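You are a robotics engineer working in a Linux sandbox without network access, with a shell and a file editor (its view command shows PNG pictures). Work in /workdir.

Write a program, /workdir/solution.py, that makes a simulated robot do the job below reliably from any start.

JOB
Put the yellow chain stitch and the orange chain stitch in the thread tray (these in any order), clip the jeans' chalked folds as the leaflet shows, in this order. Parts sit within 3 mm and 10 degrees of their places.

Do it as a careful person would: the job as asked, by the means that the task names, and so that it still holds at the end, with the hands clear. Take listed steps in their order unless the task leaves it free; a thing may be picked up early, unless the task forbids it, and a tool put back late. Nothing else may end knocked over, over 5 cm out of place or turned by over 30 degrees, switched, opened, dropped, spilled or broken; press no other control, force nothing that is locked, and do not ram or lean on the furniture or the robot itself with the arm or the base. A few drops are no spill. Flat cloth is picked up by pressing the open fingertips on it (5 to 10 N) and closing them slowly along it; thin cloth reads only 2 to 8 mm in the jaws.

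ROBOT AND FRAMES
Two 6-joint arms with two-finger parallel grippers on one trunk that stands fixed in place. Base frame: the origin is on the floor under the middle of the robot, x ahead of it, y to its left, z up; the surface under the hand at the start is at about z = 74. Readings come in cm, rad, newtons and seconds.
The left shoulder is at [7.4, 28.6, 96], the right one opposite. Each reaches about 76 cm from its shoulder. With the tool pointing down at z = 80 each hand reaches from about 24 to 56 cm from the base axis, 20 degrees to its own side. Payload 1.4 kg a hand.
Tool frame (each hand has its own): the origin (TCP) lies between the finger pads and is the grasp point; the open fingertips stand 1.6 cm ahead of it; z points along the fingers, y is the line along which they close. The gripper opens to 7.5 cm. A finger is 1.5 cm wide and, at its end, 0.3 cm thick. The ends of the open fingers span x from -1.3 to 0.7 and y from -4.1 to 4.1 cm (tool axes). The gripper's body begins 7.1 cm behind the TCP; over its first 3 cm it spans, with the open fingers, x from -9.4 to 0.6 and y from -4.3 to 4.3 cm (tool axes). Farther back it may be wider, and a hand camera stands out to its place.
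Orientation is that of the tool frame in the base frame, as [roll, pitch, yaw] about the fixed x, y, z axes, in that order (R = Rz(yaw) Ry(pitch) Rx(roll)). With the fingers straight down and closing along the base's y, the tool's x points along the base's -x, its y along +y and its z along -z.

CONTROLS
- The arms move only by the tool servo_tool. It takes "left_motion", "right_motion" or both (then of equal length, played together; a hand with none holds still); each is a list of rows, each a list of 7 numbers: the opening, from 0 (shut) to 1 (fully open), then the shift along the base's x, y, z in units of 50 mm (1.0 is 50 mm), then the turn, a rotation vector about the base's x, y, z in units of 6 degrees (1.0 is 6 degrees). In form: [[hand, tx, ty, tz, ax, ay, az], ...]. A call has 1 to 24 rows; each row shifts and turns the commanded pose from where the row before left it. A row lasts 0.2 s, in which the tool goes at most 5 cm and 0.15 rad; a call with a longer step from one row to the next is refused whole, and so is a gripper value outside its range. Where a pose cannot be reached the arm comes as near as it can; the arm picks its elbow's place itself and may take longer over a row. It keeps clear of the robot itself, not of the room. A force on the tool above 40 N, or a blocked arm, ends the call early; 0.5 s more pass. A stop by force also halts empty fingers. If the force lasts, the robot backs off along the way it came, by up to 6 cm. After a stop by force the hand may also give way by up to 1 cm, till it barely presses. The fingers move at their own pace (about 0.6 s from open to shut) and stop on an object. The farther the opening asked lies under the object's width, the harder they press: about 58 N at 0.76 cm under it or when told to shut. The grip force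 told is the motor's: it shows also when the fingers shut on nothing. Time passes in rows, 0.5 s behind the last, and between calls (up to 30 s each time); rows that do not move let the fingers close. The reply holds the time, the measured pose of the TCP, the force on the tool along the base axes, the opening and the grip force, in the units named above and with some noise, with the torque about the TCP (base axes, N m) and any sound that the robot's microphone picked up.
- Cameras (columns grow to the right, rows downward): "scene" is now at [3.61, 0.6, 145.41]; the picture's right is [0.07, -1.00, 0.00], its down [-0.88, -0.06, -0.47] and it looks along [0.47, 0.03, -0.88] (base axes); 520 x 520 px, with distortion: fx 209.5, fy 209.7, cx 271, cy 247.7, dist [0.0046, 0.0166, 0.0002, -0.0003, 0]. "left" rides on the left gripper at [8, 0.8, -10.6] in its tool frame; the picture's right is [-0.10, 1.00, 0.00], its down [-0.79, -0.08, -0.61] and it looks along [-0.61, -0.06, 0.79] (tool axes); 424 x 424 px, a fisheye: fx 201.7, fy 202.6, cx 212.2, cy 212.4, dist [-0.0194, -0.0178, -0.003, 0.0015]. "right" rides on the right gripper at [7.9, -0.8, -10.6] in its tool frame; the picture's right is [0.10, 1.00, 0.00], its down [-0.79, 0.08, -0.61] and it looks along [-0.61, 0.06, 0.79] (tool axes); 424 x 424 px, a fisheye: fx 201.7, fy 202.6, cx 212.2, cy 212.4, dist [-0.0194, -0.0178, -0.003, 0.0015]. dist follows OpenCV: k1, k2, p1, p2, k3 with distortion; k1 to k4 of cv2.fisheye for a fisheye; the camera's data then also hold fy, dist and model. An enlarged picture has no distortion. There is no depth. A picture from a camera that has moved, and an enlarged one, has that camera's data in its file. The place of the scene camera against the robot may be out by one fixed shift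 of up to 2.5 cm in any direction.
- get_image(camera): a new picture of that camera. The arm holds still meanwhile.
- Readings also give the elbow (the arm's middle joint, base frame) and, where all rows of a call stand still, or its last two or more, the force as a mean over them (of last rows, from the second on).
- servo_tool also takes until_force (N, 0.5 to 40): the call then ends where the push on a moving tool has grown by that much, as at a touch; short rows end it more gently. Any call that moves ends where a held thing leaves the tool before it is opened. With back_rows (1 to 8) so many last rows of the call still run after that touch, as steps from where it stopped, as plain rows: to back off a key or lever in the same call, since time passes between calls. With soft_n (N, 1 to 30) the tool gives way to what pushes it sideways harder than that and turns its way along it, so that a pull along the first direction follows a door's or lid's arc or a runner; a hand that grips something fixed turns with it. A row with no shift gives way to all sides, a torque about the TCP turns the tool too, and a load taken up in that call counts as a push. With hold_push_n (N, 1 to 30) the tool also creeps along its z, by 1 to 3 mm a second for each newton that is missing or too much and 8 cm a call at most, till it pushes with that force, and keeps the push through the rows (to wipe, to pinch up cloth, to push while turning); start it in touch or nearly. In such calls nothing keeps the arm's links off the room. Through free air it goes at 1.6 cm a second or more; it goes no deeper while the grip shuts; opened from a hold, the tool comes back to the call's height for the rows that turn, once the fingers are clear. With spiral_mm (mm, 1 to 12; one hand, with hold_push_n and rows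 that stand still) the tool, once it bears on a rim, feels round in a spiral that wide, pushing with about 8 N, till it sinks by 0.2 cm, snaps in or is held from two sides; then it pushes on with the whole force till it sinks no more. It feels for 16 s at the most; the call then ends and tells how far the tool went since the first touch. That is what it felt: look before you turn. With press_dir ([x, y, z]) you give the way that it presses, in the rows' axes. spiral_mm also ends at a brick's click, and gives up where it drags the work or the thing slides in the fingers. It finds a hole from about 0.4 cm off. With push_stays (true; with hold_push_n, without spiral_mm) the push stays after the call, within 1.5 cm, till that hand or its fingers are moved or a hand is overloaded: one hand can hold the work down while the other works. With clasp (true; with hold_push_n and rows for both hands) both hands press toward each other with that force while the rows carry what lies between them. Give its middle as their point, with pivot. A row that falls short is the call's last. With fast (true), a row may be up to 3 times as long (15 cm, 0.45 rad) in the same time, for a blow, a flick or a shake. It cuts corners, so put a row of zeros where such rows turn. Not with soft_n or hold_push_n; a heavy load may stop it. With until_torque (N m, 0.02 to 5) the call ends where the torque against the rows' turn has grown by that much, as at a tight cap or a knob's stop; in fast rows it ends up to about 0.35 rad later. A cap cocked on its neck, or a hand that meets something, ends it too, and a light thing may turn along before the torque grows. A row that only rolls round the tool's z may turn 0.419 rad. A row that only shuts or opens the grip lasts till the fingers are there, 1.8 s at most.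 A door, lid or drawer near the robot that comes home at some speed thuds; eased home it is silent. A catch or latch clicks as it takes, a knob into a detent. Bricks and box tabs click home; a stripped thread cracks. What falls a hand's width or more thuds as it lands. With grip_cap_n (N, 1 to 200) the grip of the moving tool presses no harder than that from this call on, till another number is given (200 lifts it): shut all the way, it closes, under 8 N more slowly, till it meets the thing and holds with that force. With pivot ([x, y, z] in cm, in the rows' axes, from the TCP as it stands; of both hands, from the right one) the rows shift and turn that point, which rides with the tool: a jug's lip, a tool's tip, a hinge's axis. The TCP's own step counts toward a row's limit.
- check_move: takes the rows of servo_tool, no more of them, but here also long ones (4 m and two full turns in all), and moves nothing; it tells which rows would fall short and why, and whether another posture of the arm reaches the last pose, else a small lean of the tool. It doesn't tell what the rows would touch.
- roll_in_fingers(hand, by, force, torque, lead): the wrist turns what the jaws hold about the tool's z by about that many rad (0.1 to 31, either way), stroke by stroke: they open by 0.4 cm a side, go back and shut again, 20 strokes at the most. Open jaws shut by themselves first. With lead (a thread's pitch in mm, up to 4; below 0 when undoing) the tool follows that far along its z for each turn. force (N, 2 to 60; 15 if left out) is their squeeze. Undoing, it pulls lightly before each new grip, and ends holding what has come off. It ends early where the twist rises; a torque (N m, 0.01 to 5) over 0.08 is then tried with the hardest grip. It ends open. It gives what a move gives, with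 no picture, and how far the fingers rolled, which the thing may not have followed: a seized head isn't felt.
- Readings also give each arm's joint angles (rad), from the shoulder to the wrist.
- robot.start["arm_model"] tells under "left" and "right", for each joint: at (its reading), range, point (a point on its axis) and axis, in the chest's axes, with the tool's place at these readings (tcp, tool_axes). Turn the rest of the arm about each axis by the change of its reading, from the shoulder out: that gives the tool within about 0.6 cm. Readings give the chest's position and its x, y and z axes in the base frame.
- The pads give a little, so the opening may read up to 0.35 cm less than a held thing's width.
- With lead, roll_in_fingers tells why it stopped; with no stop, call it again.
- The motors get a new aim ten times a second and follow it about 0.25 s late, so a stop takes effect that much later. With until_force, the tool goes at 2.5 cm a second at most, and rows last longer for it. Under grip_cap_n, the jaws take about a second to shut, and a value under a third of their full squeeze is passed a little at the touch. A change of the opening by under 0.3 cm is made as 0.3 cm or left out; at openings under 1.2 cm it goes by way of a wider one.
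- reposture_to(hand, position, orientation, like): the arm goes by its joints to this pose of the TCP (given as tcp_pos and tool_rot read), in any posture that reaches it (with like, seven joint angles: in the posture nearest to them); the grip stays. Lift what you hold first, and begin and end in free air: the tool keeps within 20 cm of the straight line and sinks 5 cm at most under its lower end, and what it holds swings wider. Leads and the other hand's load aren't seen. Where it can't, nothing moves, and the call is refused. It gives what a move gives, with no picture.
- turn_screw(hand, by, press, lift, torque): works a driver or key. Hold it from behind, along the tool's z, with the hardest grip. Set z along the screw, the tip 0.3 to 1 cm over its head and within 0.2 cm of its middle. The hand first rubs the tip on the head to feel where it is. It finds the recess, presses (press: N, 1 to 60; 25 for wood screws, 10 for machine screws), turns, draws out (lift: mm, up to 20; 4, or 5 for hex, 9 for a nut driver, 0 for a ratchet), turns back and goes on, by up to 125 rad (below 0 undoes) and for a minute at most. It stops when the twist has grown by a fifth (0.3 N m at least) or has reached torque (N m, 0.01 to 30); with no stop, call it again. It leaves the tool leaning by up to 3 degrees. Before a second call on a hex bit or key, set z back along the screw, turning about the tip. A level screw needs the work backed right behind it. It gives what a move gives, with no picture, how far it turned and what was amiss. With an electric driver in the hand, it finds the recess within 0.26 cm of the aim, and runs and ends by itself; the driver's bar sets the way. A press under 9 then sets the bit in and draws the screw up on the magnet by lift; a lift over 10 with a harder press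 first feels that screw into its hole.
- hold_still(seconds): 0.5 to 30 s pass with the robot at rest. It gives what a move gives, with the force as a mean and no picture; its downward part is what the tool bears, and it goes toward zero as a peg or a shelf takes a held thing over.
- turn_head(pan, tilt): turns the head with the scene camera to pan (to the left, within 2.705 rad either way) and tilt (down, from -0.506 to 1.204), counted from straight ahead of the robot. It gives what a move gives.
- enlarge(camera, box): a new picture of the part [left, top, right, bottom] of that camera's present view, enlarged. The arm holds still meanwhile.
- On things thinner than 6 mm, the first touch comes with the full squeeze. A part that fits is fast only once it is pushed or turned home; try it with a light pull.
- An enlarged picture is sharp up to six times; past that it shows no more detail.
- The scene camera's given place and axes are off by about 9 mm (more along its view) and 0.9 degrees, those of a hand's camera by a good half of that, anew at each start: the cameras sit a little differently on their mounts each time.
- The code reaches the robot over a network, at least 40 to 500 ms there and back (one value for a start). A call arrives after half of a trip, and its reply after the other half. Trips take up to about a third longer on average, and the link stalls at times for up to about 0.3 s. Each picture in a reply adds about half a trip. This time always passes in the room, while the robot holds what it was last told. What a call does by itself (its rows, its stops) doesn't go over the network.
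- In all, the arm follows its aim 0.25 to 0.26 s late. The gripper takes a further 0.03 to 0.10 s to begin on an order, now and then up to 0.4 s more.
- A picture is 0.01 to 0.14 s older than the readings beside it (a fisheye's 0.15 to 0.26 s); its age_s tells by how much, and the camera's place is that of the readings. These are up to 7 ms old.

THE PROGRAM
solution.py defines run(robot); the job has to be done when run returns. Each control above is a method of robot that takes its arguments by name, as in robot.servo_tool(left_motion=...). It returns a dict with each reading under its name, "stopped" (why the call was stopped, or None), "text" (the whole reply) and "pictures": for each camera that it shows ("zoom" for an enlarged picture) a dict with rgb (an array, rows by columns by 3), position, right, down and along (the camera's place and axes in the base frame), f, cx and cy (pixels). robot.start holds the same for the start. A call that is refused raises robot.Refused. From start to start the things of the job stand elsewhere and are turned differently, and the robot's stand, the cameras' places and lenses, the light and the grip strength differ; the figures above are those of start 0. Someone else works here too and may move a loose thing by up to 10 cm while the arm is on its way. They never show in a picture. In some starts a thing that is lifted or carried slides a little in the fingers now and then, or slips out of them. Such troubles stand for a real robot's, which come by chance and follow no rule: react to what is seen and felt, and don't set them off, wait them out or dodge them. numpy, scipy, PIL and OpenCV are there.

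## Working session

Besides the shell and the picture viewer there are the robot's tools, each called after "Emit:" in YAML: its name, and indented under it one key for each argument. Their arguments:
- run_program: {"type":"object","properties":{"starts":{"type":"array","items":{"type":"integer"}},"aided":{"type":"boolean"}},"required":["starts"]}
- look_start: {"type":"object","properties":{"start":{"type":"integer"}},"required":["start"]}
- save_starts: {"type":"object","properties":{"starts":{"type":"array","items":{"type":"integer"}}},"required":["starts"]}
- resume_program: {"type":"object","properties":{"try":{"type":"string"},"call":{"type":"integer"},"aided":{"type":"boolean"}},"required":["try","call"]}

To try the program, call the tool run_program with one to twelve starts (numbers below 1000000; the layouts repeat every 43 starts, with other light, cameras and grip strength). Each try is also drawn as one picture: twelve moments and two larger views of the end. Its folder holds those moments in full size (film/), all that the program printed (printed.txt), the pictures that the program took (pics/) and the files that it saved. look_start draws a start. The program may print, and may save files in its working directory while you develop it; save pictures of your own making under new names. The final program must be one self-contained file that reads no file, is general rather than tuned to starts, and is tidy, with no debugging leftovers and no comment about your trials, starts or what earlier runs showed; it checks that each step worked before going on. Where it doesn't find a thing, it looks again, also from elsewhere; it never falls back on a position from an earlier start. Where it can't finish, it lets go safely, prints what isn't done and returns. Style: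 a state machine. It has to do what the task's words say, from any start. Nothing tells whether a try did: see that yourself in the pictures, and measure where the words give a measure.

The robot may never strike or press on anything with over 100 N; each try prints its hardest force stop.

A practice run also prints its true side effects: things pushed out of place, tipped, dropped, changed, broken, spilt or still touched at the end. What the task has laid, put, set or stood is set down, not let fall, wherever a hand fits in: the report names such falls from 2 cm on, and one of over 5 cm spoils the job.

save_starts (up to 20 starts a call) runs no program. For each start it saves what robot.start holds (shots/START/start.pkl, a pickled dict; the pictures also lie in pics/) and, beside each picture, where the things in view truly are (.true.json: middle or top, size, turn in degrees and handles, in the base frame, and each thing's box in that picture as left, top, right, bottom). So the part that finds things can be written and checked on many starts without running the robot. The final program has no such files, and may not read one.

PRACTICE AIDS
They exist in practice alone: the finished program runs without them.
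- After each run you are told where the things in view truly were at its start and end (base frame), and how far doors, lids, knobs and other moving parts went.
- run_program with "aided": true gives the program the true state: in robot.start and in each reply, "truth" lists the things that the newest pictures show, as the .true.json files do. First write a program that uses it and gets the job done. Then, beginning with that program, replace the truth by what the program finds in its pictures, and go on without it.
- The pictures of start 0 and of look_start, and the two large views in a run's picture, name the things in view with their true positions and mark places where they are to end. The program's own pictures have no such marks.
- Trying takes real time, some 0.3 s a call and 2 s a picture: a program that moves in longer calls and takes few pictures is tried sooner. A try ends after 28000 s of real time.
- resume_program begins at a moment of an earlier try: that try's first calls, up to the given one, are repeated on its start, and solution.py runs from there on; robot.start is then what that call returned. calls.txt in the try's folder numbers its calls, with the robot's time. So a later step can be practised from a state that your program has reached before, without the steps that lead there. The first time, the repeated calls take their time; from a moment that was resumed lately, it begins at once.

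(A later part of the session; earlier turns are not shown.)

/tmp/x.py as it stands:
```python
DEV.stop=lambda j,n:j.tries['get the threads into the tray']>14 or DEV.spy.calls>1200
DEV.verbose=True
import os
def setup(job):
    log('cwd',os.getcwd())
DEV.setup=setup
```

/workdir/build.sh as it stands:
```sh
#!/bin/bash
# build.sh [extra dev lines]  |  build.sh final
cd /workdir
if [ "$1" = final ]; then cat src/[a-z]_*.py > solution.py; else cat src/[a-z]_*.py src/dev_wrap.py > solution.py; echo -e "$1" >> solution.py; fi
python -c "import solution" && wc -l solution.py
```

```bash
cd /workdir && sed -n 1560,1857p solution.py
```

```text
    def sits_right(self, pose, number, tolerance):
        error = self.off_seat(pose, number)
        return (np.abs(error[:3]) < (0.27, tolerance, 0.27)).all() and length(error[3:]) < 0.13

    def judge(self, clip, number, views):
        """Fit a clip's whole pose to a hand's views and the scene's. It counts as placed if it sits right at the mark.

        Tells whether the views show the clip.
        """
        found = self.finder(views + self.station.overviews, clip).refine(clip.pose, ANY_WAY * 0.3)[1]
        if found.match > 0.5:
            clip.pose = found.pose
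            if self.sits_right(clip.pose, number, 0.18 if self.tries[f'clip mark {number + 1}'] < 5 else 0.24):
                self.placed[number] = clip
        return found.match > 0.5

    def loose(self, colour):
        return [clip for clip in self.station.clips if clip.colour == colour and clip not in self.placed.values()]

    def finder(self, views, clip):
        return ClipFinder(views, clip.colour, self.station.terrain(), self.station.others(clip))

    def forget(self, clip):
        self.station.clips = self.station.others(clip)
        self.unseen = [other for other in self.unseen if other is not clip]
        self.placed = {number: other for number, other in self.placed.items() if other is not clip}

    def add_missing(self, views):
        """Search the views for as many clips as are not accounted for."""
        station = self.station
        for colour, marks in MARKS.items():
            missing = len(marks) - sum(clip.colour == colour for clip in station.clips)
            found = ClipFinder(views, colour, station.terrain(), station.clips).all(PLACES, missing) if missing else []
            station.clips += found
            self.unseen += found

    def find_clips(self):
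        """Bring the list of clips up to date from the scene camera. A placed clip that seems amiss is inspected."""
        station = self.station
        self.count('find the clips', 40)
        station.overview()
        self.reviewed = True
        for number, clip in list(self.placed.items()):
            found = self.finder(station.overviews, clip).refine(clip.pose, SLIDE[1:2])[1]
            if found.match < 0.45 or not self.sits_right(found.pose, number, 0.28):
                self.unseen.append(self.placed.pop(number))
        for clip in [clip for clip in station.clips if clip not in [*self.placed.values(), *self.unseen]]:
            if self.finder(station.overviews, clip).refine(clip.pose, SLIDE * 0.3)[1].match < 0.5:
                self.forget(clip)
        self.add_missing(station.overviews)
        return self.inspect_clips

    def sweep(self):
        """Search one more part of the table for a missing clip, with a hand's camera."""
        station = self.station
        attempt = self.count('find a missing clip', 2 * len(self.SWEEP))
        point = np.array([*self.SWEEP[attempt % len(self.SWEEP)], MAT_Z])
        arm = station.visit(point, -20 if attempt < len(self.SWEEP) else 40, 15, 28)
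        self.add_missing(station.look(arm, point + corners((13, 13, 0)))[1:])
        return self.inspect_clips

    def inspect_clips(self):
        """Look from close by at the clips that were only seen from afar."""
        station = self.station
        if not self.unseen:
            return self.choose_clip
        self.count('inspect the clips', 60)
        group = sorted(self.unseen, key=lambda clip: length(clip.position - self.unseen[0].position))[:2]
        group = [clip for clip in group if length(clip.position - group[0].position) < 7]
        middle = np.mean([clip.position for clip in group], 0)
        heading = (-50, 30, 80)[self.tries['find the clips'] % 3]          # another side after each new search
        arm = station.visit(middle, heading, 15, 20)
        views = station.look(arm, *(clip.position + corners((3.5, 3.5, 1)) for clip in group))
        for clip, view in zip(group, views[1:]):
            self.unseen.remove(clip)
            self.inspect(clip, view)
        return self.inspect_clips

    def inspect(self, clip, view):
        """Find a clip anew in a close view, or forget it. One that stands at a free mark is judged there."""
        places = clip.position[:2] + lattice(*[np.linspace(-2, 2, 11)] * 2)
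        found = self.finder([view], clip).best(places)
        if not found:
            return self.forget(clip)
        if length(found.position - clip.position) > 0.3 or found.match < 0.85:
            both = self.finder([view, *self.station.overviews], clip).best(places)
            found = both if both and both.match > 0.75 else found
        clip.pose = found.pose
        for number, (colour, _) in enumerate(self.marks):
            error = self.off_seat(found.pose, number)
            if colour == clip.colour and number not in self.placed and length(error * (1, 1, 1, 2, 2, 2)) < 1:
                clip.pose = nudge(self.seat(number), error * (1, 1, 1, 0, 0, 0))
                self.judge(clip, number, [view])

    # ---- placing a clip

    def choose_clip(self):
        """Choose the clip for the next mark, and the hand and grip to take it with."""
        station, number = self.station, self.next_mark()
        if station.unlocated > 5:
            return self.survey
        if not self.threads_done():
            return self.find_thread
        if number is None:
            return self.finish if self.reviewed else self.find_clips
        seat, clips = self.seat(number), self.loose(self.marks[number][0])
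        if not clips:
            return self.sweep if self.count('look for a missing clip', 60) % 3 else self.find_clips
        self.count(f'clip mark {number + 1}', 12)
        in_the_way = [clip for clip in clips if length((clip.position - seat[:3, 3])[:2]) < 2.5]
        planners = {clip: Planner(station.arms, clip, seat, station.terrain(clip))
                    for clip in in_the_way or ([self.clip] if self.clip in clips else clips)}
        grasps = {clip: planner.pick(clip.pose) for clip, planner in planners.items()}
        if min(grasp.cost for grasp in grasps.values()) > 6:
            for clip, planner in planners.items():
                planner.include_rests()
                grasps[clip] = planner.pick(clip.pose)
        self.clip = min(grasps, key=lambda clip: grasps[clip].cost)
        self.grasp, self.planner = grasps[self.clip], planners[self.clip]
        if np.isfinite(self.grasp.cost):
            return self.reach_clip
        for clip in planners:
            self.forget(clip)
        return self.find_clips

    def reach_clip(self):
        """Hover over the clip and make sure that it is still there."""
        station, clip, (arm, tool, width, room, _) = self.station, self.clip, self.grasp
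        arm.opening = width + room
        station.go(arm, raised(tool, HOVER))
        view = station.look(arm, clip.position + corners((3, 3, 1)))[1]
        found = self.finder([view], clip).refine(clip.pose, SLIDE)[1]
        step = gap(found.pose, clip.pose)
        if found.match > 0.55 and length(step[3:]) < 0.3:
            if length(step[:3]) > 0.3:
                self.grasp, clip.pose = self.grasp._replace(tool=found.pose @ inverse(clip.pose) @ tool), found.pose
        elif not self.found_again(clip.position):
            self.forget(clip)
            return self.find_clips
        return self.grip_clip

    def grip_clip(self):
        """Close the fingers on the clip, and check by their width that they hold it as planned."""
        clip, (arm, tool, width, *_) = self.clip, self.grasp
        self.reviewed = False
        arm.glide(raised(tool, HOVER), tool, pace=0.8)
        arm.settle(tool)
        arm.grip(0, grip_cap_n=30)
        self.forget(clip)
        held, felt, other_width = inverse(arm.pose()) @ clip.pose, arm.width() + PAD_GIVE, clip.size[:2].sum() - width
        if width < 2 and abs(felt - width) > abs(felt - other_width) + 0.06:
            held, width = held @ planar((0, 0, np.pi / 2)), other_width
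        if abs(felt - width) > 0.28:
            return self.let_go
        self.held, self.grasp, self.holding = squared_up(held), self.grasp._replace(width=width), 'clip'
        return self.carry_clip

    def load(self):
        return apply(self.held, corners(self.clip.size / 2))

    def carry_clip(self):
        """Carry the clip to just over its mark, or over a rest on the way there."""
        arm = self.grasp.arm
        self.count(f'carry a clip to mark {self.next_mark() + 1}', 20)
        self.goal = self.planner.place(arm, self.held, self.grasp.width)
        if self.goal is None:
            return self.let_go
        sunk = -self.station.terrain().clearance(self.goal, box_points(self.clip.size), 0.25)
        self.station.go(arm, raised(self.goal @ inverse(self.held), 0.6 + max(sunk, 0.4)), self.load())
        return self.feed_clip

    def sight_load(self):
        """See exactly where the hand is and how the clip sits in it. Tells whether it sits about as it did."""
        station, arm, clip = self.station, self.grasp.arm, self.clip
        clip.pose = arm.pose() @ self.held
        region = clip.position + corners((2.5, 2.5, 2))
        views = [station.look(arm, region, held=clip)[1], station.look_past(arm, region)]
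        if not self.has_clip():
            raise Blocked('the clip has left the fingers')
        clip.pose = arm.pose() @ self.held
        found = refit_held(views, arm.pose(), clip, station.terrain(), station.clips)
        self.held, slip = inverse(arm.pose()) @ found.pose, gap(found.pose, clip.pose)
        return length(slip[:3]) < 0.7 and length(slip[3:]) < 0.2

    def has_clip(self):
        return self.holding == 'clip' and self.grasp.arm.width() > 0.6

    def aim(self, height):
        """The tool's pose with the clip at height over its goal, and the clip's foot in the tool frame."""
        tool = rigid(position=(0, -self.drift[self.grasp.arm], height)) @ self.goal @ inverse(self.held)
        return tool, apply(inverse(tool), [(*self.goal[:2, 3], JEANS_Z + height)])[0]

    def lower(self, height, steer):
        """Bring the clip down to height over its goal, holding it on course in x and y as far as steer says.

        Tells whether it got there, rather than being held up.
        """
        arm, (tool, foot) = self.grasp.arm, self.aim(height)
        for _ in range(14):
            miss = arm.miss(tool, foot)
            if miss[2] > -0.12 or arm.strains():
                break
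            sideways = miss[:2] * steer
            arm.shift(np.r_[np.clip(0.8 * sideways, -0.3, 0.3), max(miss[2], -0.45) * (length(sideways) < 0.16)], foot)
        return miss[2] > -0.4

    def back_off(self):
        arm = self.grasp.arm
        arm.setbacks.append(arm.pose())
        arm.glide(raised(arm.pose(), 2))
        return self.carry_clip

    def feed_clip(self):
        """Lower the clip until its jaws are over the fold."""
        arm = self.grasp.arm
        if not self.sight_load():
            return self.back_off
        tool, foot = self.aim(self.FED)
        arm.settle(raised(tool, -arm.miss(tool, foot)[2]), foot)
        return self.set_clip if self.lower(self.FED, (1, 0.6)) else self.back_off

    def at_mark(self):
        return length(self.goal[:3, 3] - self.seat(self.next_mark())[:3, 3]) < 0.5

    def set_clip(self):
        """Make sure that the jaws have not missed the fold, and set the clip down. At a mark it is pressed home."""
        arm = self.grasp.arm
        if not self.sight_load() or self.at_mark() and abs(arm.miss(*self.aim(0))[0]) > 0.4:
            return self.back_off
        self.lower(0, (0, 1))
        for _ in range(4 if self.at_mark() else 1):
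            if arm.lead()[2] > -0.55:
                arm.shift(-UP * (0.45 if self.at_mark() else 0.3))
        arm.shift(-0.7 * arm.lead()[2] * UP)
        return self.release_clip

    def release_clip(self):
        arm, clip = self.grasp.arm, self.clip
        arm.grip(self.grasp.width + JAW_ROOM)
        self.holding, clip.pose = None, self.goal
        self.station.clips.append(clip)
        arm.glide(raised(arm.pose(), HOVER + 1), pace=0.8)
        return self.check_clip

    def check_clip(self):
        """See where the clip has ended up, and learn from it how to aim the next one."""
        station, arm, clip, number = self.station, self.grasp.arm, self.clip, self.next_mark()
        views = station.look(arm, clip.position + corners((2.5, 2.5, 2)))[1:]
        station.overview()
        if not self.judge(clip, number, views):
            self.forget(clip)
            return self.find_clips
        error = self.off_seat(clip.pose, number)
        if length(error) < 0.5:
            self.drift[arm] = np.clip(self.drift[arm] + 0.4 * error[1], -0.15, 0.15)
        return self.choose_clip

    # ---- ending, and getting out of trouble

    def finish(self):
        self.station.park(*self.station.arms)

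    def put_down(self):
        """Lower whatever the hand holds onto what lies under it, open the fingers and rise."""
        arm = self.grasp.arm
        if self.holding == 'thread' or self.has_clip():
            points = np.vstack([arm.hull(arm.width() + JAW_ROOM), *([self.load()] if self.has_clip() else [])])
            arm.glide(raised(arm.pose(), min(0, 0.1 - self.station.terrain().clearance(arm.pose(), points, 0))))
        if arm.opening == 0:
            arm.grip(min(arm.width() + JAW_ROOM, FULL_OPENING))
        self.holding = None
        arm.glide(raised(arm.pose(), HOVER + 1))

    def let_go(self):
        self.grasp.arm.setbacks.append(self.grasp.arm.pose())
        self.put_down()
        return self.find_clips if self.threads_done() else self.find_thread

    def recover(self):
        """After a move that was stopped, or a load that was lost: get clear, then go on or look afresh."""
        self.count('move freely', 20)
        if self.has_clip():
            return self.back_off
        if self.holding == 'thread':
            return self.lift_thread
        return self.let_go if self.grasp and not self.grasp.arm.parked else self.survey

    def give_up(self):
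        try:
            if self.holding:
                self.put_down()
            self.station.park(*self.station.arms)
        except self.mishaps:
            print('A hand could not be moved clear.')


def run(robot):
    Job(robot).run()
```

```bash
cd /workdir && cat src/dev_wrap.py && cat summ.py && cat t57.py && ls runs | tail -15
```

```text
# ================= development wrapper
import pickle,builtins,time,traceback
np.set_printoptions(precision=2,suppress=True,linewidth=220)
DEG=np.r_[1,1,1,[57.3]*3]
class DEV: pass
def log(*a): builtins.print(DEV.spy.calls,*a,file=open('log.txt','a'))
class Spy:
    def __init__(s,robot):
        s.r=robot;s.start=robot.start;s.Refused=robot.Refused;s.n=0;s.truth={};s.calls=0;s.t=0;s.seen={};s.B=None;s.note(robot.start)
    def note(s,r):
        if 'truth' in r:
            s.truth=r['truth']
            for t in r['truth']:
                if 'board' in t['name']: s.B=np.array(t['centre'])*(1,1,0)
    def __getattr__(s,name):
        def f(**k):
            r=getattr(s.r,name)(**k);s.calls+=1;s.t=r.get('time_s',s.t)
            for p in r.get('pictures',{}).values(): p['n']=s.n;s.n+=1
            s.note(r)
            extra=[l for l in r['text'].split('\n') if not l.startswith(('left_','right_','chest','head','time_s','left joints','right joints','stops so far'))]
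            if name in('servo_tool','hold_still') and (extra or r['stopped']): log('   !!',r['stopped'],extra)
            return r
        return f
def true_clip(colour,p):
    if not DEV.spy.truth: return ''
    T=[t for t in DEV.spy.truth if colour in t['name'] and 'clip' in t['name']]
    if not T: return ''
    t=min(T,key=lambda t:length(np.array(t['centre'])-DEV.spy.B-p))
    return 'TRUE %s yaw %.0f tilt %.0f'%(np.array(t['centre'])-DEV.spy.B,t['yaw'],t['tilt'])
def desc(c):
    R=c.pose;k='S%.0f/%.0f'%(np.degrees(np.arctan2(R[1,0],R[0,0])),np.degrees(np.arccos(min(R[2,2],1)))) if R[2,2]>.7 else 'L%.0f%s'%(np.degrees(np.arctan2(R[1,2],R[0,2])),'w' if abs(R[2,1])>.7 else 'n')
    return '%s %s %s m%.2f'%(c.colour,c.position,k,c.match)
def tdesc(T): return '%s h%.0f t%.0f'%(T[:3,3],np.degrees(np.arctan2(-T[1,0],-T[0,0])),np.degrees(np.arcsin(-T[2,0])))
def hook(owner,name,after):
    f=getattr(owner,name) if not isinstance(owner,dict) else owner[name]
    def g(*a,**k):
        r=f(*a,**k);after(r,*a,**k);return r
    if isinstance(owner,dict): owner[name]=g
    else: setattr(owner,name,g)
REC=[]
def record(views,**k):
    st=DEV.job.station
    REC.append(dict(call=DEV.spy.calls,n=[v.picture.get('n') for v in views],pose=views[0].pose,tray=st.tray,truth=DEV.spy.truth,B=getattr(DEV.spy,'B',None),state=DEV.state,clips=[(c.colour,c.pose) for c in st.clips],**k));pickle.dump(REC,open('log.pkl','wb'))
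def on_look(views,st,arm,*regions,held=None):
    cal=arm.calibration
    log('  look',arm.side,'pics',[v.picture['n'] for v in views],'OK' if not st.unlocated else 'FAILED','pred',gap(views[0].pose,DEV.guess)*DEG,'tries',DEV.fits)
    record(views,eye=cal.eye(),w=arm.width(),side=arm.side,read=arm.reading(),good=not st.unlocated,guess=DEV.guess,held=DEV.job.held,tool=arm.pose(),cal=(cal.values,cal.stand))
_locate=Station.locate
def locate(self,views,*a):
    DEV.guess=views[0].pose;DEV.fits=0;DEV.fix=_locate(self,views,*a);return DEV.fix
Station.locate=locate
def on_fit(r,*a): DEV.fits+=1
hook(globals(),'fit_lines',on_fit)
hook(Station,'look',on_look)
hook(Station,'look_past',lambda v,st,arm,p:record([v],bodies=arm.bodies(),held=DEV.job.held,tool=arm.pose(),colour=DEV.job.clip.colour,goal=DEV.job.goal))
hook(Station,'overview',lambda r,st:(log('  overview',[v.picture['n'] for v in st.overviews]),record(st.overviews)))
hook(Station,'find_board',lambda r,st,a:log('  board',r,'tries',getattr(DEV,'fits',0),getattr(DEV.spy,'B',None),'scene at',st.scene.pose[:3,3]))
def on_tray(r,v,tray):
    if r is None: log('  notray')
    elif r is not tray: log('  tray',(gap(r,np.eye(4))*DEG)[[0,1,5]])
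hook(globals(),'fit_tray',on_tray)
hook(globals(),'find_strands',lambda S,V,t:log('  strands',*['n%d out%d %s..%s'%(len(s),(beyond_rim(s,DEV.job.station.tray)>.3).sum(),s.min(0).round(1),s.max(0).round(1)) for s in S]))
hook(ClipFinder,'best',lambda c,f,p:DEV.state=='inspect_clips' and log('  best',len(f.views),c and desc(c),c and true_clip(c.colour,c.position)))
hook(Job,'add_missing',lambda r,j,*a:[log('  unseen',desc(c),true_clip(c.colour,c.position)) for c in j.unseen])
hook(globals(),'refit_held',lambda c,V,tool,clip,*a:log('  held',(inverse(tool)@c.pose)[:3,3],'change',(gap(c.pose,clip.pose)*DEG).round(2),desc(c),true_clip(c.colour,c.position)))
def on_refine(r,*a,**k): DEV.match=r[1].match;DEV.found=r[1]
hook(ClipFinder,'refine',on_refine)
def on_shift(r,arm,step,*a):
    if DEV.verbose: log('    shift',step,'->',arm.pose()[:3,3],'lead',arm.lead(),'F',arm.readings[arm.side+'_ft_force'],'w',arm.width())
hook(Arm,'shift',on_shift)
hook(Arm,'play',lambda r,arm,c,**k:DEV.leads and len(c)>3 and log('      play',len(c),tdesc(arm.pose()),'lead',arm.lead(),'slack %.1f'%arm.kinematics.slack(np.array(c)).min()))
DEV.leads=False
MOVES=[]
def on_move(r,arm,c=None,**k):
    MOVES.append(dict(call=DEV.spy.calls,side=arm.side,state=DEV.state,n=len(c) if hasattr(c,'__len__') else 0,tail=np.array(c[-6:]) if hasattr(c,'__len__') else None,command=arm.command,read=arm.reading(),true=arm.pose(),q=arm.readings[arm.side+'_joint angles'],F=arm.readings[arm.side+'_ft_force'],w=arm.width()))
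hook(Arm,'play',on_move);hook(Arm,'rest',on_move)
hook(Arm,'grip',lambda r,arm,o,**k:log('  grip',o,'->',arm.width(),tdesc(arm.pose())))
hook(Job,'judge',lambda r,j,c,n,v:DEV.state!='check_clip' and log('  JUDGE',n,desc(DEV.found),'placed',sorted(j.placed),true_clip(c.colour,c.position)))
hook(globals(),'follow_jeans',lambda r,*a:length(gap(r,np.eye(4))*(1,1,1,1,1,15))>.07 and log('  JEANS',(gap(r,np.eye(4))*DEG)[[0,1,5]]))
def on_state(name):
    f=getattr(Job,name)
    def g(self):
        DEV.state=name;t0=time.process_time();log(name,'t=%.0f'%DEV.spy.t)
        try: r=f(self)
        except Exception as e:
            log('  EXC',repr(e))
            if not isinstance(e,(Blocked,Stuck)): log(traceback.format_exc())
            raise
        if name=='reach_clip': log('  hover',desc(DEV.found),true_clip(self.clip.colour,self.clip.position))
        if name in('choose_clip','reach_thread') and self.grasp and self.grasp.arm: log('  grasp',self.grasp.arm.side,tdesc(self.grasp.tool),'w',self.grasp.width,'room %.1f'%self.grasp.room,'cost %.1f'%self.grasp.cost,'cpu %.1f'%(time.process_time()-t0))
        if name=='carry_clip' and self.goal is not None: log('  goal',desc(Clip(self.clip.colour,self.goal)))
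        if name=='check_clip': log('  CHECK',desc(DEV.found),'placed',len(self.placed),true_clip(self.clip.colour,self.clip.position))
        if DEV.stop(self,name): return None
        return r
    g.__name__=name;setattr(Job,name,g)
for _n in 'survey find_thread reach_thread pinch_thread pull_thread lift_thread lay_thread find_clips sweep inspect_clips choose_clip reach_clip grip_clip carry_clip back_off feed_clip set_clip release_clip check_clip finish let_go recover give_up'.split(): on_state(_n)
DEV.verbose=False;DEV.stop=lambda job,name:False;DEV.setup=lambda job:None
def run(robot):
    DEV.spy=Spy(robot);DEV.job=Job(DEV.spy);DEV.setup(DEV.job);DEV.job.run();pickle.dump(MOVES,open('moves.pkl','wb'));log('END t=%.0f cpu %.0f'%(DEV.spy.t,time.process_time()))
import sys,re,glob
for d in sys.argv[1:]:
    L=[l for l in open(d+'/log.txt') if l[0].isdigit()]
    S=[l.split()[1] for l in L if re.match(r'\d+ [a-z_]+ t=',l)]
    n=lambda s:S.count(s)
    print(d,'thr',n('pinch_thread'),'/',n('find_thread'),'grips',n('grip_clip'),'checks',n('check_clip'),'finds',n('find_clips'),'sweep',n('sweep'),'surv',n('survey'),'letgo',n('let_go'),'rec',n('recover'),'FAILED',sum('FAILED' in l for l in L),'trays',sum(l.split()[1]=='tray' for l in L),L[-1].strip())
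    for i,l in enumerate(L):
        if 'EXC' in l or ('hover' in l and 'find_clips' in L[i+1]) or (l.split()[1]=='tray' and int(l.split()[0])>20): print('    ',l.strip()[:130])
import re,glob,sys,numpy as np
M=[(0,12-4.21*k) for k in range(5)]+[(x,y) for x in (7.8,-7.8) for y in (12.2,7.3)]
R=[]
for d in sorted(sum((glob.glob(a) for a in sys.argv[1:]),[])):
    for l in open(d+'/log.txt'):
        m=re.search(r'CHECK (\w+) \[(.*?)\] S(-?\d+)/(\d+) m([\d.]+) placed (\d+) TRUE \[(.*?)\] yaw (-?\d+) tilt (\d+)',l)
        if m:
            p=np.array(m[2].split(),float);t=np.array(m[7].split(),float);k=np.linalg.norm(np.array(M)-t[:2],axis=1).argmin()
            if np.linalg.norm(np.array(M[k])-t[:2])<1:
                e=p[:2]-M[k];et=t[:2]-M[k];R.append((*e,*et,float(m[5])))
                if abs(e[1])>.13 or abs(et[1])>.15 or float(m[5])<.8 or abs(e[0])>.2: print(d[5:],l.split()[0],m[1],k,e.round(2),et.round(2),m[3],m[4],m[5])
R=np.array(R);print(len(R),R.mean(0).round(3),R.std(0).round(3),(R[:,:2]-R[:,2:4]).std(0))
031_start69
031_start70
031_start71
031_start72
032_start0
033_start104
033_start105
033_start106
033_start108
033_start114
033_start130
033_start135
033_start61
033_start62
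033_start66
```

```bash
cd /workdir && ./build.sh "$(cat /tmp/x.py)"
```

```text
1964 solution.py
```

Emit:
run_program:
  starts: [174,176,177,179,181,184,186,189,193,196,199,201]
  aided: false

```text
start 174: the program ran to its end; ended at 795 s after 490 calls; force stops 0; side effects: none; picture: runs/034_start174/film.png
truly, at the start (base frame, cm): tray top [45.5, 26.0, 75.3], turned 0.0 degrees; red fold clip middle [35.5, -29.0, 77.2], turned 0.0 degrees; red fold clip middle [40.5, -29.0, 77.2], turned 0.0 degrees; red fold clip middle [45.5, -29.0, 77.2], turned 0.0 degrees; red fold clip middle [50.5, -29.0, 77.2], turned 0.0 degrees; red fold clip middle [55.5, -29.0, 77.2], turned 0.0 degrees; green dart clip middle [34.4, -42.1, 75.8], turned -72.0 degrees; green dart clip middle [44.2, -50.4, 75.8], turned -91.0 degrees; green dart clip middle [40.1, -48.8, 75.8], turned 152.0 degrees; green dart clip middle [47.9, -42.9, 74.6], turned 176.0 degrees; jeans on the padded form middle [45.5, -5.5, 77.2], turned -90.0 degrees; unpicking board middle [45.5, -4.0, 75.0], turned -90.0 degrees; thread tray middle [45.5, 26.0, 76.0], turned 0.0 degrees
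truly, at the end (base frame, cm): yellow chain stitch middle [41.5, 25.4, 75.4]; tray top [45.5, 26.0, 75.3], turned 0.0 degrees; orange chain stitch middle [46.9, 26.9, 75.4]; red fold clip middle [45.5, -8.9, 80.0], turned 90.0 degrees; red fold clip middle [45.5, -0.4, 80.0], turned 90.0 degrees; red fold clip middle [45.5, 3.9, 80.0], turned 90.0 degrees; red fold clip middle [45.5, 8.1, 80.0], turned 89.0 degrees; red fold clip middle [45.5, -4.6, 80.0], turned 90.0 degrees; green dart clip middle [37.7, 8.2, 79.5], turned 90.0 degrees; green dart clip middle [53.3, 3.2, 79.5], turned -88.0 degrees; green dart clip middle [53.3, 8.3, 79.5], turned 90.0 degrees; green dart clip middle [37.7, 3.3, 79.5], turned -90.0 degrees; thread tray middle [45.5, 26.0, 76.0], turned 0.0 degrees

start 176: the program ran to its end; ended at 791 s after 537 calls; force stops 0; side effects: none; picture: runs/034_start176/film.png
truly, at the start (base frame, cm): tray top [50.5, 26.0, 75.3], turned 0.0 degrees; red fold clip middle [40.5, -29.0, 77.2], turned 0.0 degrees; red fold clip middle [45.5, -29.0, 77.2], turned 0.0 degrees; red fold clip middle [50.5, -29.0, 77.2], turned 0.0 degrees; red fold clip middle [55.5, -29.0, 77.2], turned 0.0 degrees; red fold clip middle [60.5, -29.0, 77.2], turned 0.0 degrees; green dart clip middle [57.4, -39.3, 76.7], turned 180.0 degrees; green dart clip middle [39.8, -37.9, 76.7], turned 113.0 degrees; green dart clip middle [53.8, -32.0, 76.7], turned -170.0 degrees; green dart clip middle [55.6, -43.7, 75.8], turned -133.0 degrees; jeans on the padded form middle [50.5, -5.5, 77.2], turned -90.0 degrees; unpicking board middle [50.5, -4.0, 75.0], turned -90.0 degrees; thread tray middle [50.5, 26.0, 76.0], turned 0.0 degrees
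truly, at the end (base frame, cm): yellow chain stitch middle [51.0, 27.6, 75.4]; tray top [50.5, 26.0, 75.3], turned 0.0 degrees; orange chain stitch middle [48.6, 25.7, 75.4]; red fold clip middle [50.5, -0.4, 80.0], turned 90.0 degrees; red fold clip middle [50.5, 3.8, 80.0], turned 90.0 degrees; red fold clip middle [50.5, 8.1, 80.0], turned 90.0 degrees; red fold clip middle [50.5, -4.6, 80.0], turned 90.0 degrees; red fold clip middle [50.5, -8.8, 80.0], turned 90.0 degrees; green dart clip middle [42.7, 3.3, 79.5], turned -90.0 degrees; green dart clip middle [58.3, 8.3, 79.5], turned -91.0 degrees; green dart clip middle [42.7, 8.2, 79.5], turned -89.0 degrees; green dart clip middle [58.3, 3.4, 79.5], turned -90.0 degrees; thread tray middle [50.5, 26.0, 76.0], turned 0.0 degrees

start 177: the program ran to its end; ended at 891 s after 534 calls; force stops 0; side effects: none; picture: runs/034_start177/film.png
truly, at the start (base frame, cm): tray top [45.5, 21.0, 75.3], turned 0.0 degrees; red fold clip middle [35.5, -34.0, 77.2], turned 0.0 degrees; red fold clip middle [40.5, -34.0, 77.2], turned 0.0 degrees; red fold clip middle [45.5, -34.0, 77.2], turned 0.0 degrees; red fold clip middle [50.5, -34.0, 77.2], turned 0.0 degrees; red fold clip middle [55.5, -34.0, 77.2], turned 0.0 degrees; green dart clip middle [33.4, -43.8, 76.7], turned -9.0 degrees; green dart clip middle [57.6, -39.5, 76.7], turned -166.0 degrees; green dart clip middle [52.2, -44.5, 76.7], turned 118.0 degrees; green dart clip middle [52.2, -53.4, 75.8], turned 45.0 degrees; jeans on the padded form middle [45.5, -10.5, 77.2], turned -90.0 degrees; unpicking board middle [45.5, -9.0, 75.0], turned -90.0 degrees; thread tray middle [45.5, 21.0, 76.0], turned 0.0 degrees
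truly, at the end (base frame, cm): yellow chain stitch middle [45.6, 23.1, 75.4]; tray top [45.5, 21.0, 75.3], turned 0.0 degrees; orange chain stitch middle [47.4, 20.0, 75.4]; red fold clip middle [45.6, -9.6, 80.0], turned 90.0 degrees; red fold clip middle [45.5, -1.2, 80.0], turned 89.0 degrees; red fold clip middle [45.6, 3.2, 80.0], turned 90.0 degrees; red fold clip middle [45.6, -5.4, 80.0], turned 90.0 degrees; red fold clip middle [45.5, -13.9, 80.0], turned 89.0 degrees; green dart clip middle [53.4, -1.7, 79.5], turned -89.0 degrees; green dart clip middle [37.8, 3.2, 79.5], turned -90.0 degrees; green dart clip middle [53.4, 3.2, 79.5], turned 90.0 degrees; green dart clip middle [37.8, -1.7, 79.5], turned 90.0 degrees; thread tray middle [45.5, 21.0, 76.0], turned 0.0 degrees; jeans on the padded form middle [45.5, -10.5, 77.2], turned -90.0 degrees

start 179: the program ran to its end; ended at 920 s after 571 calls; force stops 0; side effects: none; picture: runs/034_start179/film.png
truly, at the start (base frame, cm): tray top [45.5, 31.0, 75.3], turned 0.0 degrees; red fold clip middle [35.5, -24.0, 77.2], turned 0.0 degrees; red fold clip middle [40.5, -24.0, 77.2], turned 0.0 degrees; red fold clip middle [45.5, -24.0, 77.2], turned 0.0 degrees; red fold clip middle [50.5, -24.0, 77.2], turned 0.0 degrees; red fold clip middle [55.5, -24.0, 77.2], turned 0.0 degrees; green dart clip middle [46.5, -27.6, 76.7], turned -147.0 degrees; green dart clip middle [43.8, -35.3, 76.7], turned -44.0 degrees; green dart clip middle [56.7, -33.0, 76.7], turned -20.0 degrees; green dart clip middle [54.9, -43.3, 75.8], turned 172.0 degrees; jeans on the padded form middle [45.5, -0.5, 77.2], turned -90.0 degrees; unpicking board middle [45.5, 1.0, 75.0], turned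 -90.0 degrees; thread tray middle [45.5, 31.0, 76.0], turned 0.0 degrees
truly, at the end (base frame, cm): yellow chain stitch middle [45.4, 31.5, 75.4]; tray top [45.5, 31.0, 75.3], turned 0.0 degrees; orange chain stitch middle [46.7, 30.8, 75.4]; red fold clip middle [45.5, -3.8, 80.0], turned 90.0 degrees; red fold clip middle [45.5, 4.6, 80.0], turned 90.0 degrees; red fold clip middle [45.5, 13.2, 80.0], turned 90.0 degrees; red fold clip middle [45.5, 8.9, 80.0], turned 90.0 degrees; red fold clip middle [45.5, 0.3, 80.0], turned 90.0 degrees; green dart clip middle [53.3, 8.3, 79.5], turned -91.0 degrees; green dart clip middle [53.3, 13.2, 79.5], turned 90.0 degrees; green dart clip middle [37.7, 8.4, 79.5], turned 90.0 degrees; green dart clip middle [37.7, 13.3, 79.5], turned -90.0 degrees; thread tray middle [45.5, 31.0, 76.0], turned 0.0 degrees

start 181: the program ran to its end; ended at 229 s after 154 calls; force stops 0; side effects: none; picture: runs/034_start181/film.png
truly, at the start (base frame, cm): tray top [50.5, 36.0, 75.3], turned 0.0 degrees; red fold clip middle [40.5, -19.0, 77.2], turned 0.0 degrees; red fold clip middle [45.5, -19.0, 77.2], turned 0.0 degrees; red fold clip middle [50.5, -19.0, 77.2], turned 0.0 degrees; red fold clip middle [55.5, -19.0, 77.2], turned 0.0 degrees; red fold clip middle [60.5, -19.0, 77.2], turned 0.0 degrees; green dart clip middle [57.2, -22.6, 76.7], turned -87.0 degrees; green dart clip middle [63.6, -32.3, 75.8], turned 90.0 degrees; green dart clip middle [37.8, -30.0, 76.7], turned 174.0 degrees; green dart clip middle [56.3, -40.3, 75.8], turned -18.0 degrees; jeans on the padded form middle [50.5, 4.5, 77.2], turned -90.0 degrees; unpicking board middle [50.5, 6.0, 75.0], turned -90.0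 degrees
truly, at the end (base frame, cm): yellow chain stitch middle [43.0, 41.1, 75.9]; tray top [50.5, 36.0, 75.3], turned 0.0 degrees; orange chain stitch middle [49.8, 36.6, 75.4]; red fold clip middle [40.5, -19.0, 77.2], turned 0.0 degrees; red fold clip middle [45.5, -19.0, 77.2], turned 0.0 degrees; red fold clip middle [50.5, -19.0, 77.2], turned 0.0 degrees; red fold clip middle [55.5, -19.0, 77.2], turned 0.0 degrees; red fold clip middle [60.5, -19.0, 77.2], turned 0.0 degrees; green dart clip middle [57.2, -22.6, 76.7], turned -87.0 degrees; green dart clip middle [63.6, -32.3, 75.8], turned 90.0 degrees; green dart clip middle [37.8, -30.0, 76.7], turned 174.0 degrees; green dart clip middle [56.3, -40.3, 75.8], turned -18.0 degrees; thread tray middle [50.5, 36.0, 76.0], turned 0.0 degrees
Stopping: could not reach a thread
Not done: the chain stitches were not both seen in the thread tray.
Not done: no red clip sits right at the mark at x = 0.0, y = 12.0 cm.
Not done: no red clip sits right at the mark at x = 0.0, y = 7.8 cm.
Not done: no red clip sits right at the mark at x = 0.0, y = 3.6 cm.
Not done: no red clip sits right at the mark at x = 0.0, y = -0.6 cm.
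Not done: no red clip sits right at the mark at x = 0.0, y = -4.8 cm.
Not done: no green clip sits right at the mark at x = 7.8, y = 12.2 cm.
Not done: no green clip sits right at the mark at x = 7.8, y = 7.3 cm.
Not done: no green clip sits right at the mark at x = -7.8, y = 12.2 cm.
Not done: no green clip sits right at the mark at x = -7.8, y = 7.3 cm.

start 184: the program ran to its end; ended at 945 s after 537 calls; force stops 0; side effects: none; picture: runs/034_start184/film.png
truly, at the start (base frame, cm): tray top [50.5, 41.0, 75.3], turned 0.0 degrees; red fold clip middle [40.5, -14.0, 77.2], turned 0.0 degrees; red fold clip middle [45.5, -14.0, 77.2], turned 0.0 degrees; red fold clip middle [50.5, -14.0, 77.2], turned 0.0 degrees; red fold clip middle [55.5, -14.0, 77.2], turned 0.0 degrees; red fold clip middle [60.5, -14.0, 77.2], turned 0.0 degrees; green dart clip middle [47.0, -17.0, 76.7], turned 53.0 degrees; green dart clip middle [43.6, -31.9, 75.8], turned 52.0 degrees; green dart clip middle [36.8, -23.5, 76.7], turned -33.0 degrees; green dart clip middle [40.8, -18.0, 76.7], turned 29.0 degrees; jeans on the padded form middle [50.5, 9.5, 77.2], turned -90.0 degrees; unpicking board middle [50.5, 11.0, 75.0], turned -90.0 degrees; thread tray middle [50.5, 41.0, 76.0], turned 0.0 degrees
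truly, at the end (base frame, cm): yellow chain stitch middle [49.2, 42.3, 75.4]; tray top [50.5, 41.0, 75.3], turned 0.0 degrees; orange chain stitch middle [50.6, 41.0, 75.4]; red fold clip middle [50.5, 23.0, 80.0], turned -90.0 degrees; red fold clip middle [50.5, 18.9, 80.0], turned 89.0 degrees; red fold clip middle [50.5, 14.6, 80.0], turned -90.0 degrees; red fold clip middle [50.5, 6.3, 80.0], turned 90.0 degrees; red fold clip middle [50.5, 10.5, 80.0], turned 91.0 degrees; green dart clip middle [58.4, 18.3, 79.5], turned 90.0 degrees; green dart clip middle [42.8, 18.4, 79.5], turned 91.0 degrees; green dart clip middle [42.8, 23.2, 79.5], turned -90.0 degrees; green dart clip middle [58.4, 23.3, 79.5], turned 90.0 degrees; thread tray middle [50.5, 41.0, 76.0], turned 0.0 degrees

start 186: the program ran to its end; ended at 989 s after 701 calls; force stops 0; side effects: none; picture: runs/034_start186/film.png
truly, at the start (base frame, cm): tray top [50.5, 31.0, 75.3], turned 0.0 degrees; red fold clip middle [40.5, -24.0, 77.2], turned 0.0 degrees; red fold clip middle [45.5, -24.0, 77.2], turned 0.0 degrees; red fold clip middle [50.5, -24.0, 77.2], turned 0.0 degrees; red fold clip middle [55.5, -24.0, 77.2], turned 0.0 degrees; red fold clip middle [60.5, -24.0, 77.2], turned 0.0 degrees; green dart clip middle [63.9, -38.9, 75.8], turned -152.0 degrees; green dart clip middle [52.2, -41.5, 75.8], turned -54.0 degrees; green dart clip middle [37.8, -33.0, 76.7], turned -103.0 degrees; green dart clip middle [57.8, -41.5, 75.8], turned -143.0 degrees; jeans on the padded form middle [50.5, -0.5, 77.2], turned -90.0 degrees; unpicking board middle [50.5, 1.0, 75.0], turned -90.0 degrees; thread tray middle [50.5, 31.0, 76.0], turned 0.0 degrees
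truly, at the end (base frame, cm): yellow chain stitch middle [48.6, 33.5, 75.4]; tray top [50.5, 31.0, 75.3], turned 0.0 degrees; orange chain stitch middle [50.7, 32.9, 75.4]; red fold clip middle [50.6, 8.7, 80.0], turned -90.0 degrees; red fold clip middle [50.5, 13.1, 80.0], turned -89.0 degrees; red fold clip middle [50.6, 4.7, 80.0], turned 90.0 degrees; red fold clip middle [50.5, 0.5, 80.0], turned 90.0 degrees; red fold clip middle [50.5, -3.8, 80.0], turned 90.0 degrees; green dart clip middle [42.8, 8.2, 79.5], turned 90.0 degrees; green dart clip middle [58.4, 8.4, 79.5], turned 90.0 degrees; green dart clip middle [58.4, 13.3, 79.5], turned -90.0 degrees; green dart clip middle [42.8, 13.3, 79.5], turned -90.0 degrees; thread tray middle [50.5, 31.0, 76.0], turned 0.0 degrees

start 189: the program ran to its end; ended at 738 s after 516 calls; force stops 0; side effects: none; picture: runs/034_start189/film.png
truly, at the start (base frame, cm): yellow chain stitch middle [34.1, -3.9, 77.5]; tray top [35.5, 21.0, 75.3], turned 0.0 degrees; red fold clip middle [25.5, -34.0, 77.2], turned 0.0 degrees; red fold clip middle [30.5, -34.0, 77.2], turned 0.0 degrees; red fold clip middle [35.5, -34.0, 77.2], turned 0.0 degrees; red fold clip middle [40.5, -34.0, 77.2], turned 0.0 degrees; red fold clip middle [45.5, -34.0, 77.2], turned 0.0 degrees; green dart clip middle [46.8, -47.3, 75.8], turned 110.0 degrees; green dart clip middle [38.5, -53.0, 75.8], turned -173.0 degrees; green dart clip middle [22.9, -45.9, 76.7], turned -57.0 degrees; green dart clip middle [19.8, -41.1, 76.7], turned 53.0 degrees; jeans on the padded form middle [35.5, -10.5, 77.2], turned -90.0 degrees; unpicking board middle [35.5, -9.0, 75.0], turned -90.0 degrees; thread tray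 middle [35.5, 21.0, 76.0], turned 0.0 degrees; taking-in leaflet middle [67.6, -2.1, 87.3], turned -101.0 degrees
truly, at the end (base frame, cm): yellow chain stitch middle [34.4, 23.6, 75.4]; tray top [35.5, 21.0, 75.3], turned 0.0 degrees; orange chain stitch middle [35.6, 20.0, 75.4]; red fold clip middle [35.5, -13.8, 80.0], turned -90.0 degrees; red fold clip middle [35.5, -9.6, 80.0], turned 90.0 degrees; red fold clip middle [35.5, -5.4, 80.0], turned 90.0 degrees; red fold clip middle [35.5, -1.1, 80.0], turned 90.0 degrees; red fold clip middle [35.5, 3.2, 80.0], turned 90.0 degrees; green dart clip middle [43.3, -1.7, 79.5], turned -90.0 degrees; green dart clip middle [43.3, 3.2, 79.5], turned -90.0 degrees; green dart clip middle [27.7, 3.3, 79.5], turned 89.0 degrees; green dart clip middle [27.7, -1.6, 79.5], turned 90.0 degrees; thread tray middle [35.5, 21.0, 76.0], turned 0.0 degrees; small blue jeans middle [59.9, 43.4, 77.0], its own corners (two of the hem, then the upper outer ends) [[59.2, 44.5, 74.2], [51.6, 43.7, 74.6], [49.6, 38.0, 75.6], [59.3, 49.3, 80.1]], the middle of its top edge [60.2, 42.1, 77.6], 22% lying open; jeans on the padded form middle [35.5, -10.5, 77.2], turned -90.0 degrees; unpicking board middle [35.5, -9.0, 75.0], turned -90.0 degrees

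start 193: the program ran to its end; ended at 910 s after 570 calls; force stops 0; side effects: none; picture: runs/034_start193/film.png
truly, at the start (base frame, cm): tray top [45.5, 36.0, 75.3], turned 0.0 degrees; red fold clip middle [35.5, -19.0, 77.2], turned 0.0 degrees; red fold clip middle [40.5, -19.0, 77.2], turned 0.0 degrees; red fold clip middle [45.5, -19.0, 77.2], turned 0.0 degrees; red fold clip middle [50.5, -19.0, 77.2], turned 0.0 degrees; red fold clip middle [55.5, -19.0, 77.2], turned 0.0 degrees; green dart clip middle [44.8, -29.7, 76.7], turned 170.0 degrees; green dart clip middle [55.7, -29.9, 76.7], turned 113.0 degrees; green dart clip middle [32.3, -24.7, 76.7], turned 148.0 degrees; green dart clip middle [52.6, -35.0, 75.8], turned 81.0 degrees; jeans on the padded form middle [45.5, 4.5, 77.2], turned -90.0 degrees; unpicking board middle [45.5, 6.0, 75.0], turned -90.0 degrees; thread tray middle [45.5, 36.0, 76.0], turned 0.0 degrees
truly, at the end (base frame, cm): yellow chain stitch middle [46.7, 35.8, 75.4]; tray top [45.5, 36.0, 75.3], turned 0.0 degrees; orange chain stitch middle [45.5, 36.4, 75.4]; red fold clip middle [45.5, 18.0, 80.0], turned -91.0 degrees; red fold clip middle [45.5, 5.5, 80.0], turned 90.0 degrees; red fold clip middle [45.5, 9.6, 80.0], turned 90.0 degrees; red fold clip middle [45.5, 14.0, 80.0], turned 90.0 degrees; red fold clip middle [45.5, 1.2, 80.0], turned 90.0 degrees; green dart clip middle [53.3, 18.3, 79.5], turned -90.0 degrees; green dart clip middle [37.7, 18.4, 79.5], turned -90.0 degrees; green dart clip middle [37.7, 13.4, 79.5], turned -90.0 degrees; green dart clip middle [53.3, 13.3, 79.5], turned -90.0 degrees; thread tray middle [45.5, 36.0, 76.0], turned 0.0 degrees

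start 196: the program ran to its end; ended at 732 s after 506 calls; force stops 0; side effects: none; picture: runs/034_start196/film.png
truly, at the start (base frame, cm): yellow chain stitch middle [44.1, -3.9, 77.5]; tray top [45.5, 21.0, 75.3], turned 0.0 degrees; red fold clip middle [35.5, -34.0, 77.2], turned 0.0 degrees; red fold clip middle [40.5, -34.0, 77.2], turned 0.0 degrees; red fold clip middle [45.5, -34.0, 77.2], turned 0.0 degrees; red fold clip middle [50.5, -34.0, 77.2], turned 0.0 degrees; red fold clip middle [55.5, -34.0, 77.2], turned 0.0 degrees; green dart clip middle [30.7, -34.2, 76.7], turned 50.0 degrees; green dart clip middle [32.2, -42.1, 76.7], turned 12.0 degrees; green dart clip middle [54.9, -51.3, 75.8], turned -137.0 degrees; green dart clip middle [38.9, -36.6, 76.7], turned -155.0 degrees; jeans on the padded form middle [45.5, -10.5, 77.2], turned -90.0 degrees; unpicking board middle [45.5, -9.0, 75.0], turned -90.0 degrees; thread tray middle [45.5, 21.0, 76.0], turned 0.0 degrees
truly, at the end (base frame, cm): yellow chain stitch middle [46.0, 21.6, 75.4]; tray top [45.5, 21.0, 75.3], turned 0.0 degrees; orange chain stitch middle [43.7, 19.8, 75.4]; red fold clip middle [45.5, -9.6, 80.0], turned 90.0 degrees; red fold clip middle [45.5, -13.8, 80.0], turned 90.0 degrees; red fold clip middle [45.5, 3.1, 80.0], turned 90.0 degrees; red fold clip middle [45.5, -1.1, 80.0], turned 90.0 degrees; red fold clip middle [45.5, -5.3, 80.0], turned 90.0 degrees; green dart clip middle [53.3, -1.6, 79.5], turned -90.0 degrees; green dart clip middle [53.3, 3.3, 79.5], turned 90.0 degrees; green dart clip middle [37.7, -1.7, 79.5], turned -91.0 degrees; green dart clip middle [37.7, 3.2, 79.5], turned -90.0 degrees; thread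 tray middle [45.5, 21.0, 76.0], turned 0.0 degrees; jeans on the padded form middle [45.5, -10.5, 77.2], turned -90.0 degrees

start 199: the program ran to its end; ended at 746 s after 477 calls; force stops 0; side effects: none; picture: runs/034_start199/film.png
truly, at the start (base frame, cm): tray top [40.5, 26.0, 75.3], turned 0.0 degrees; red fold clip middle [30.5, -29.0, 77.2], turned 0.0 degrees; red fold clip middle [35.5, -29.0, 77.2], turned 0.0 degrees; red fold clip middle [40.5, -29.0, 77.2], turned 0.0 degrees; red fold clip middle [45.5, -29.0, 77.2], turned 0.0 degrees; red fold clip middle [50.5, -29.0, 77.2], turned 0.0 degrees; green dart clip middle [44.5, -50.0, 75.8], turned 157.0 degrees; green dart clip middle [35.4, -45.4, 75.8], turned -171.0 degrees; green dart clip middle [30.9, -31.9, 76.7], turned -175.0 degrees; green dart clip middle [40.9, -46.1, 75.8], turned -113.0 degrees; jeans on the padded form middle [40.5, -5.5, 77.2], turned -90.0 degrees; unpicking board middle [40.5, -4.0, 75.0], turned -90.0 degrees; thread tray middle [40.5, 26.0, 76.0], turned 0.0 degrees
truly, at the end (base frame, cm): yellow chain stitch middle [40.2, 27.5, 75.4]; tray top [40.5, 26.0, 75.3], turned 0.0 degrees; orange chain stitch middle [38.5, 25.0, 75.4]; red fold clip middle [40.5, -8.8, 80.0], turned 90.0 degrees; red fold clip middle [40.5, -4.5, 80.0], turned 90.0 degrees; red fold clip middle [40.5, -0.4, 80.0], turned 90.0 degrees; red fold clip middle [40.5, 8.1, 80.0], turned 90.0 degrees; red fold clip middle [40.5, 3.9, 80.0], turned 90.0 degrees; green dart clip middle [48.3, 8.3, 79.5], turned -90.0 degrees; green dart clip middle [48.3, 3.3, 79.5], turned -90.0 degrees; green dart clip middle [32.7, 3.3, 79.5], turned -90.0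 degrees; green dart clip middle [32.7, 8.2, 79.5], turned 90.0 degrees; thread tray middle [40.5, 26.0, 76.0], turned 0.0 degrees; small blue jeans middle [64.9, 48.4, 77.0], its own corners (two of the hem, then the upper outer ends) [[64.2, 49.5, 74.2], [56.6, 48.7, 74.6], [54.6, 43.0, 75.6], [64.3, 54.3, 80.1]], the middle of its top edge [65.2, 47.1, 77.6], 22% lying open

start 201: the program ran to its end; ended at 779 s after 521 calls; force stops 0; side effects: none; picture: runs/034_start201/film.png
truly, at the start (base frame, cm): yellow chain stitch middle [39.1, 6.1, 77.5]; tray top [40.5, 31.0, 75.3], turned 0.0 degrees; orange chain stitch middle [41.9, 6.1, 77.5]; red fold clip middle [30.5, -24.0, 77.2], turned 0.0 degrees; red fold clip middle [35.5, -24.0, 77.2], turned 0.0 degrees; red fold clip middle [40.5, -24.0, 77.2], turned 0.0 degrees; red fold clip middle [45.5, -24.0, 77.2], turned 0.0 degrees; red fold clip middle [50.5, -24.0, 77.2], turned 0.0 degrees; green dart clip middle [39.4, -43.9, 75.8], turned -111.0 degrees; green dart clip middle [52.7, -27.0, 76.7], turned -64.0 degrees; green dart clip middle [45.6, -41.5, 75.8], turned 165.0 degrees; green dart clip middle [26.2, -30.3, 76.7], turned -31.0 degrees; jeans on the padded form middle [40.5, -0.5, 77.2], turned -90.0 degrees; unpicking board middle [40.5, 1.0, 75.0], turned -90.0 degrees; thread tray middle [40.5, 31.0, 76.0], turned 0.0 degrees
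truly, at the end (base frame, cm): yellow chain stitch middle [39.8, 30.9, 75.4]; tray top [40.5, 31.0, 75.3], turned 0.0 degrees; orange chain stitch middle [39.7, 32.2, 75.4]; red fold clip middle [40.5, -3.8, 80.0], turned 91.0 degrees; red fold clip middle [40.5, 0.4, 80.0], turned 90.0 degrees; red fold clip middle [40.5, 4.6, 80.0], turned 90.0 degrees; red fold clip middle [40.5, 8.8, 80.0], turned 90.0 degrees; red fold clip middle [40.6, 13.0, 80.0], turned 90.0 degrees; green dart clip middle [32.7, 13.2, 79.5], turned -90.0 degrees; green dart clip middle [48.4, 8.3, 79.5], turned 91.0 degrees; green dart clip middle [48.3, 13.2, 79.5], turned -89.0 degrees; green dart clip middle [32.7, 8.3, 79.5], turned 90.0 degrees; thread tray middle [40.5, 31.0, 76.0], turned 0.0 degrees
```

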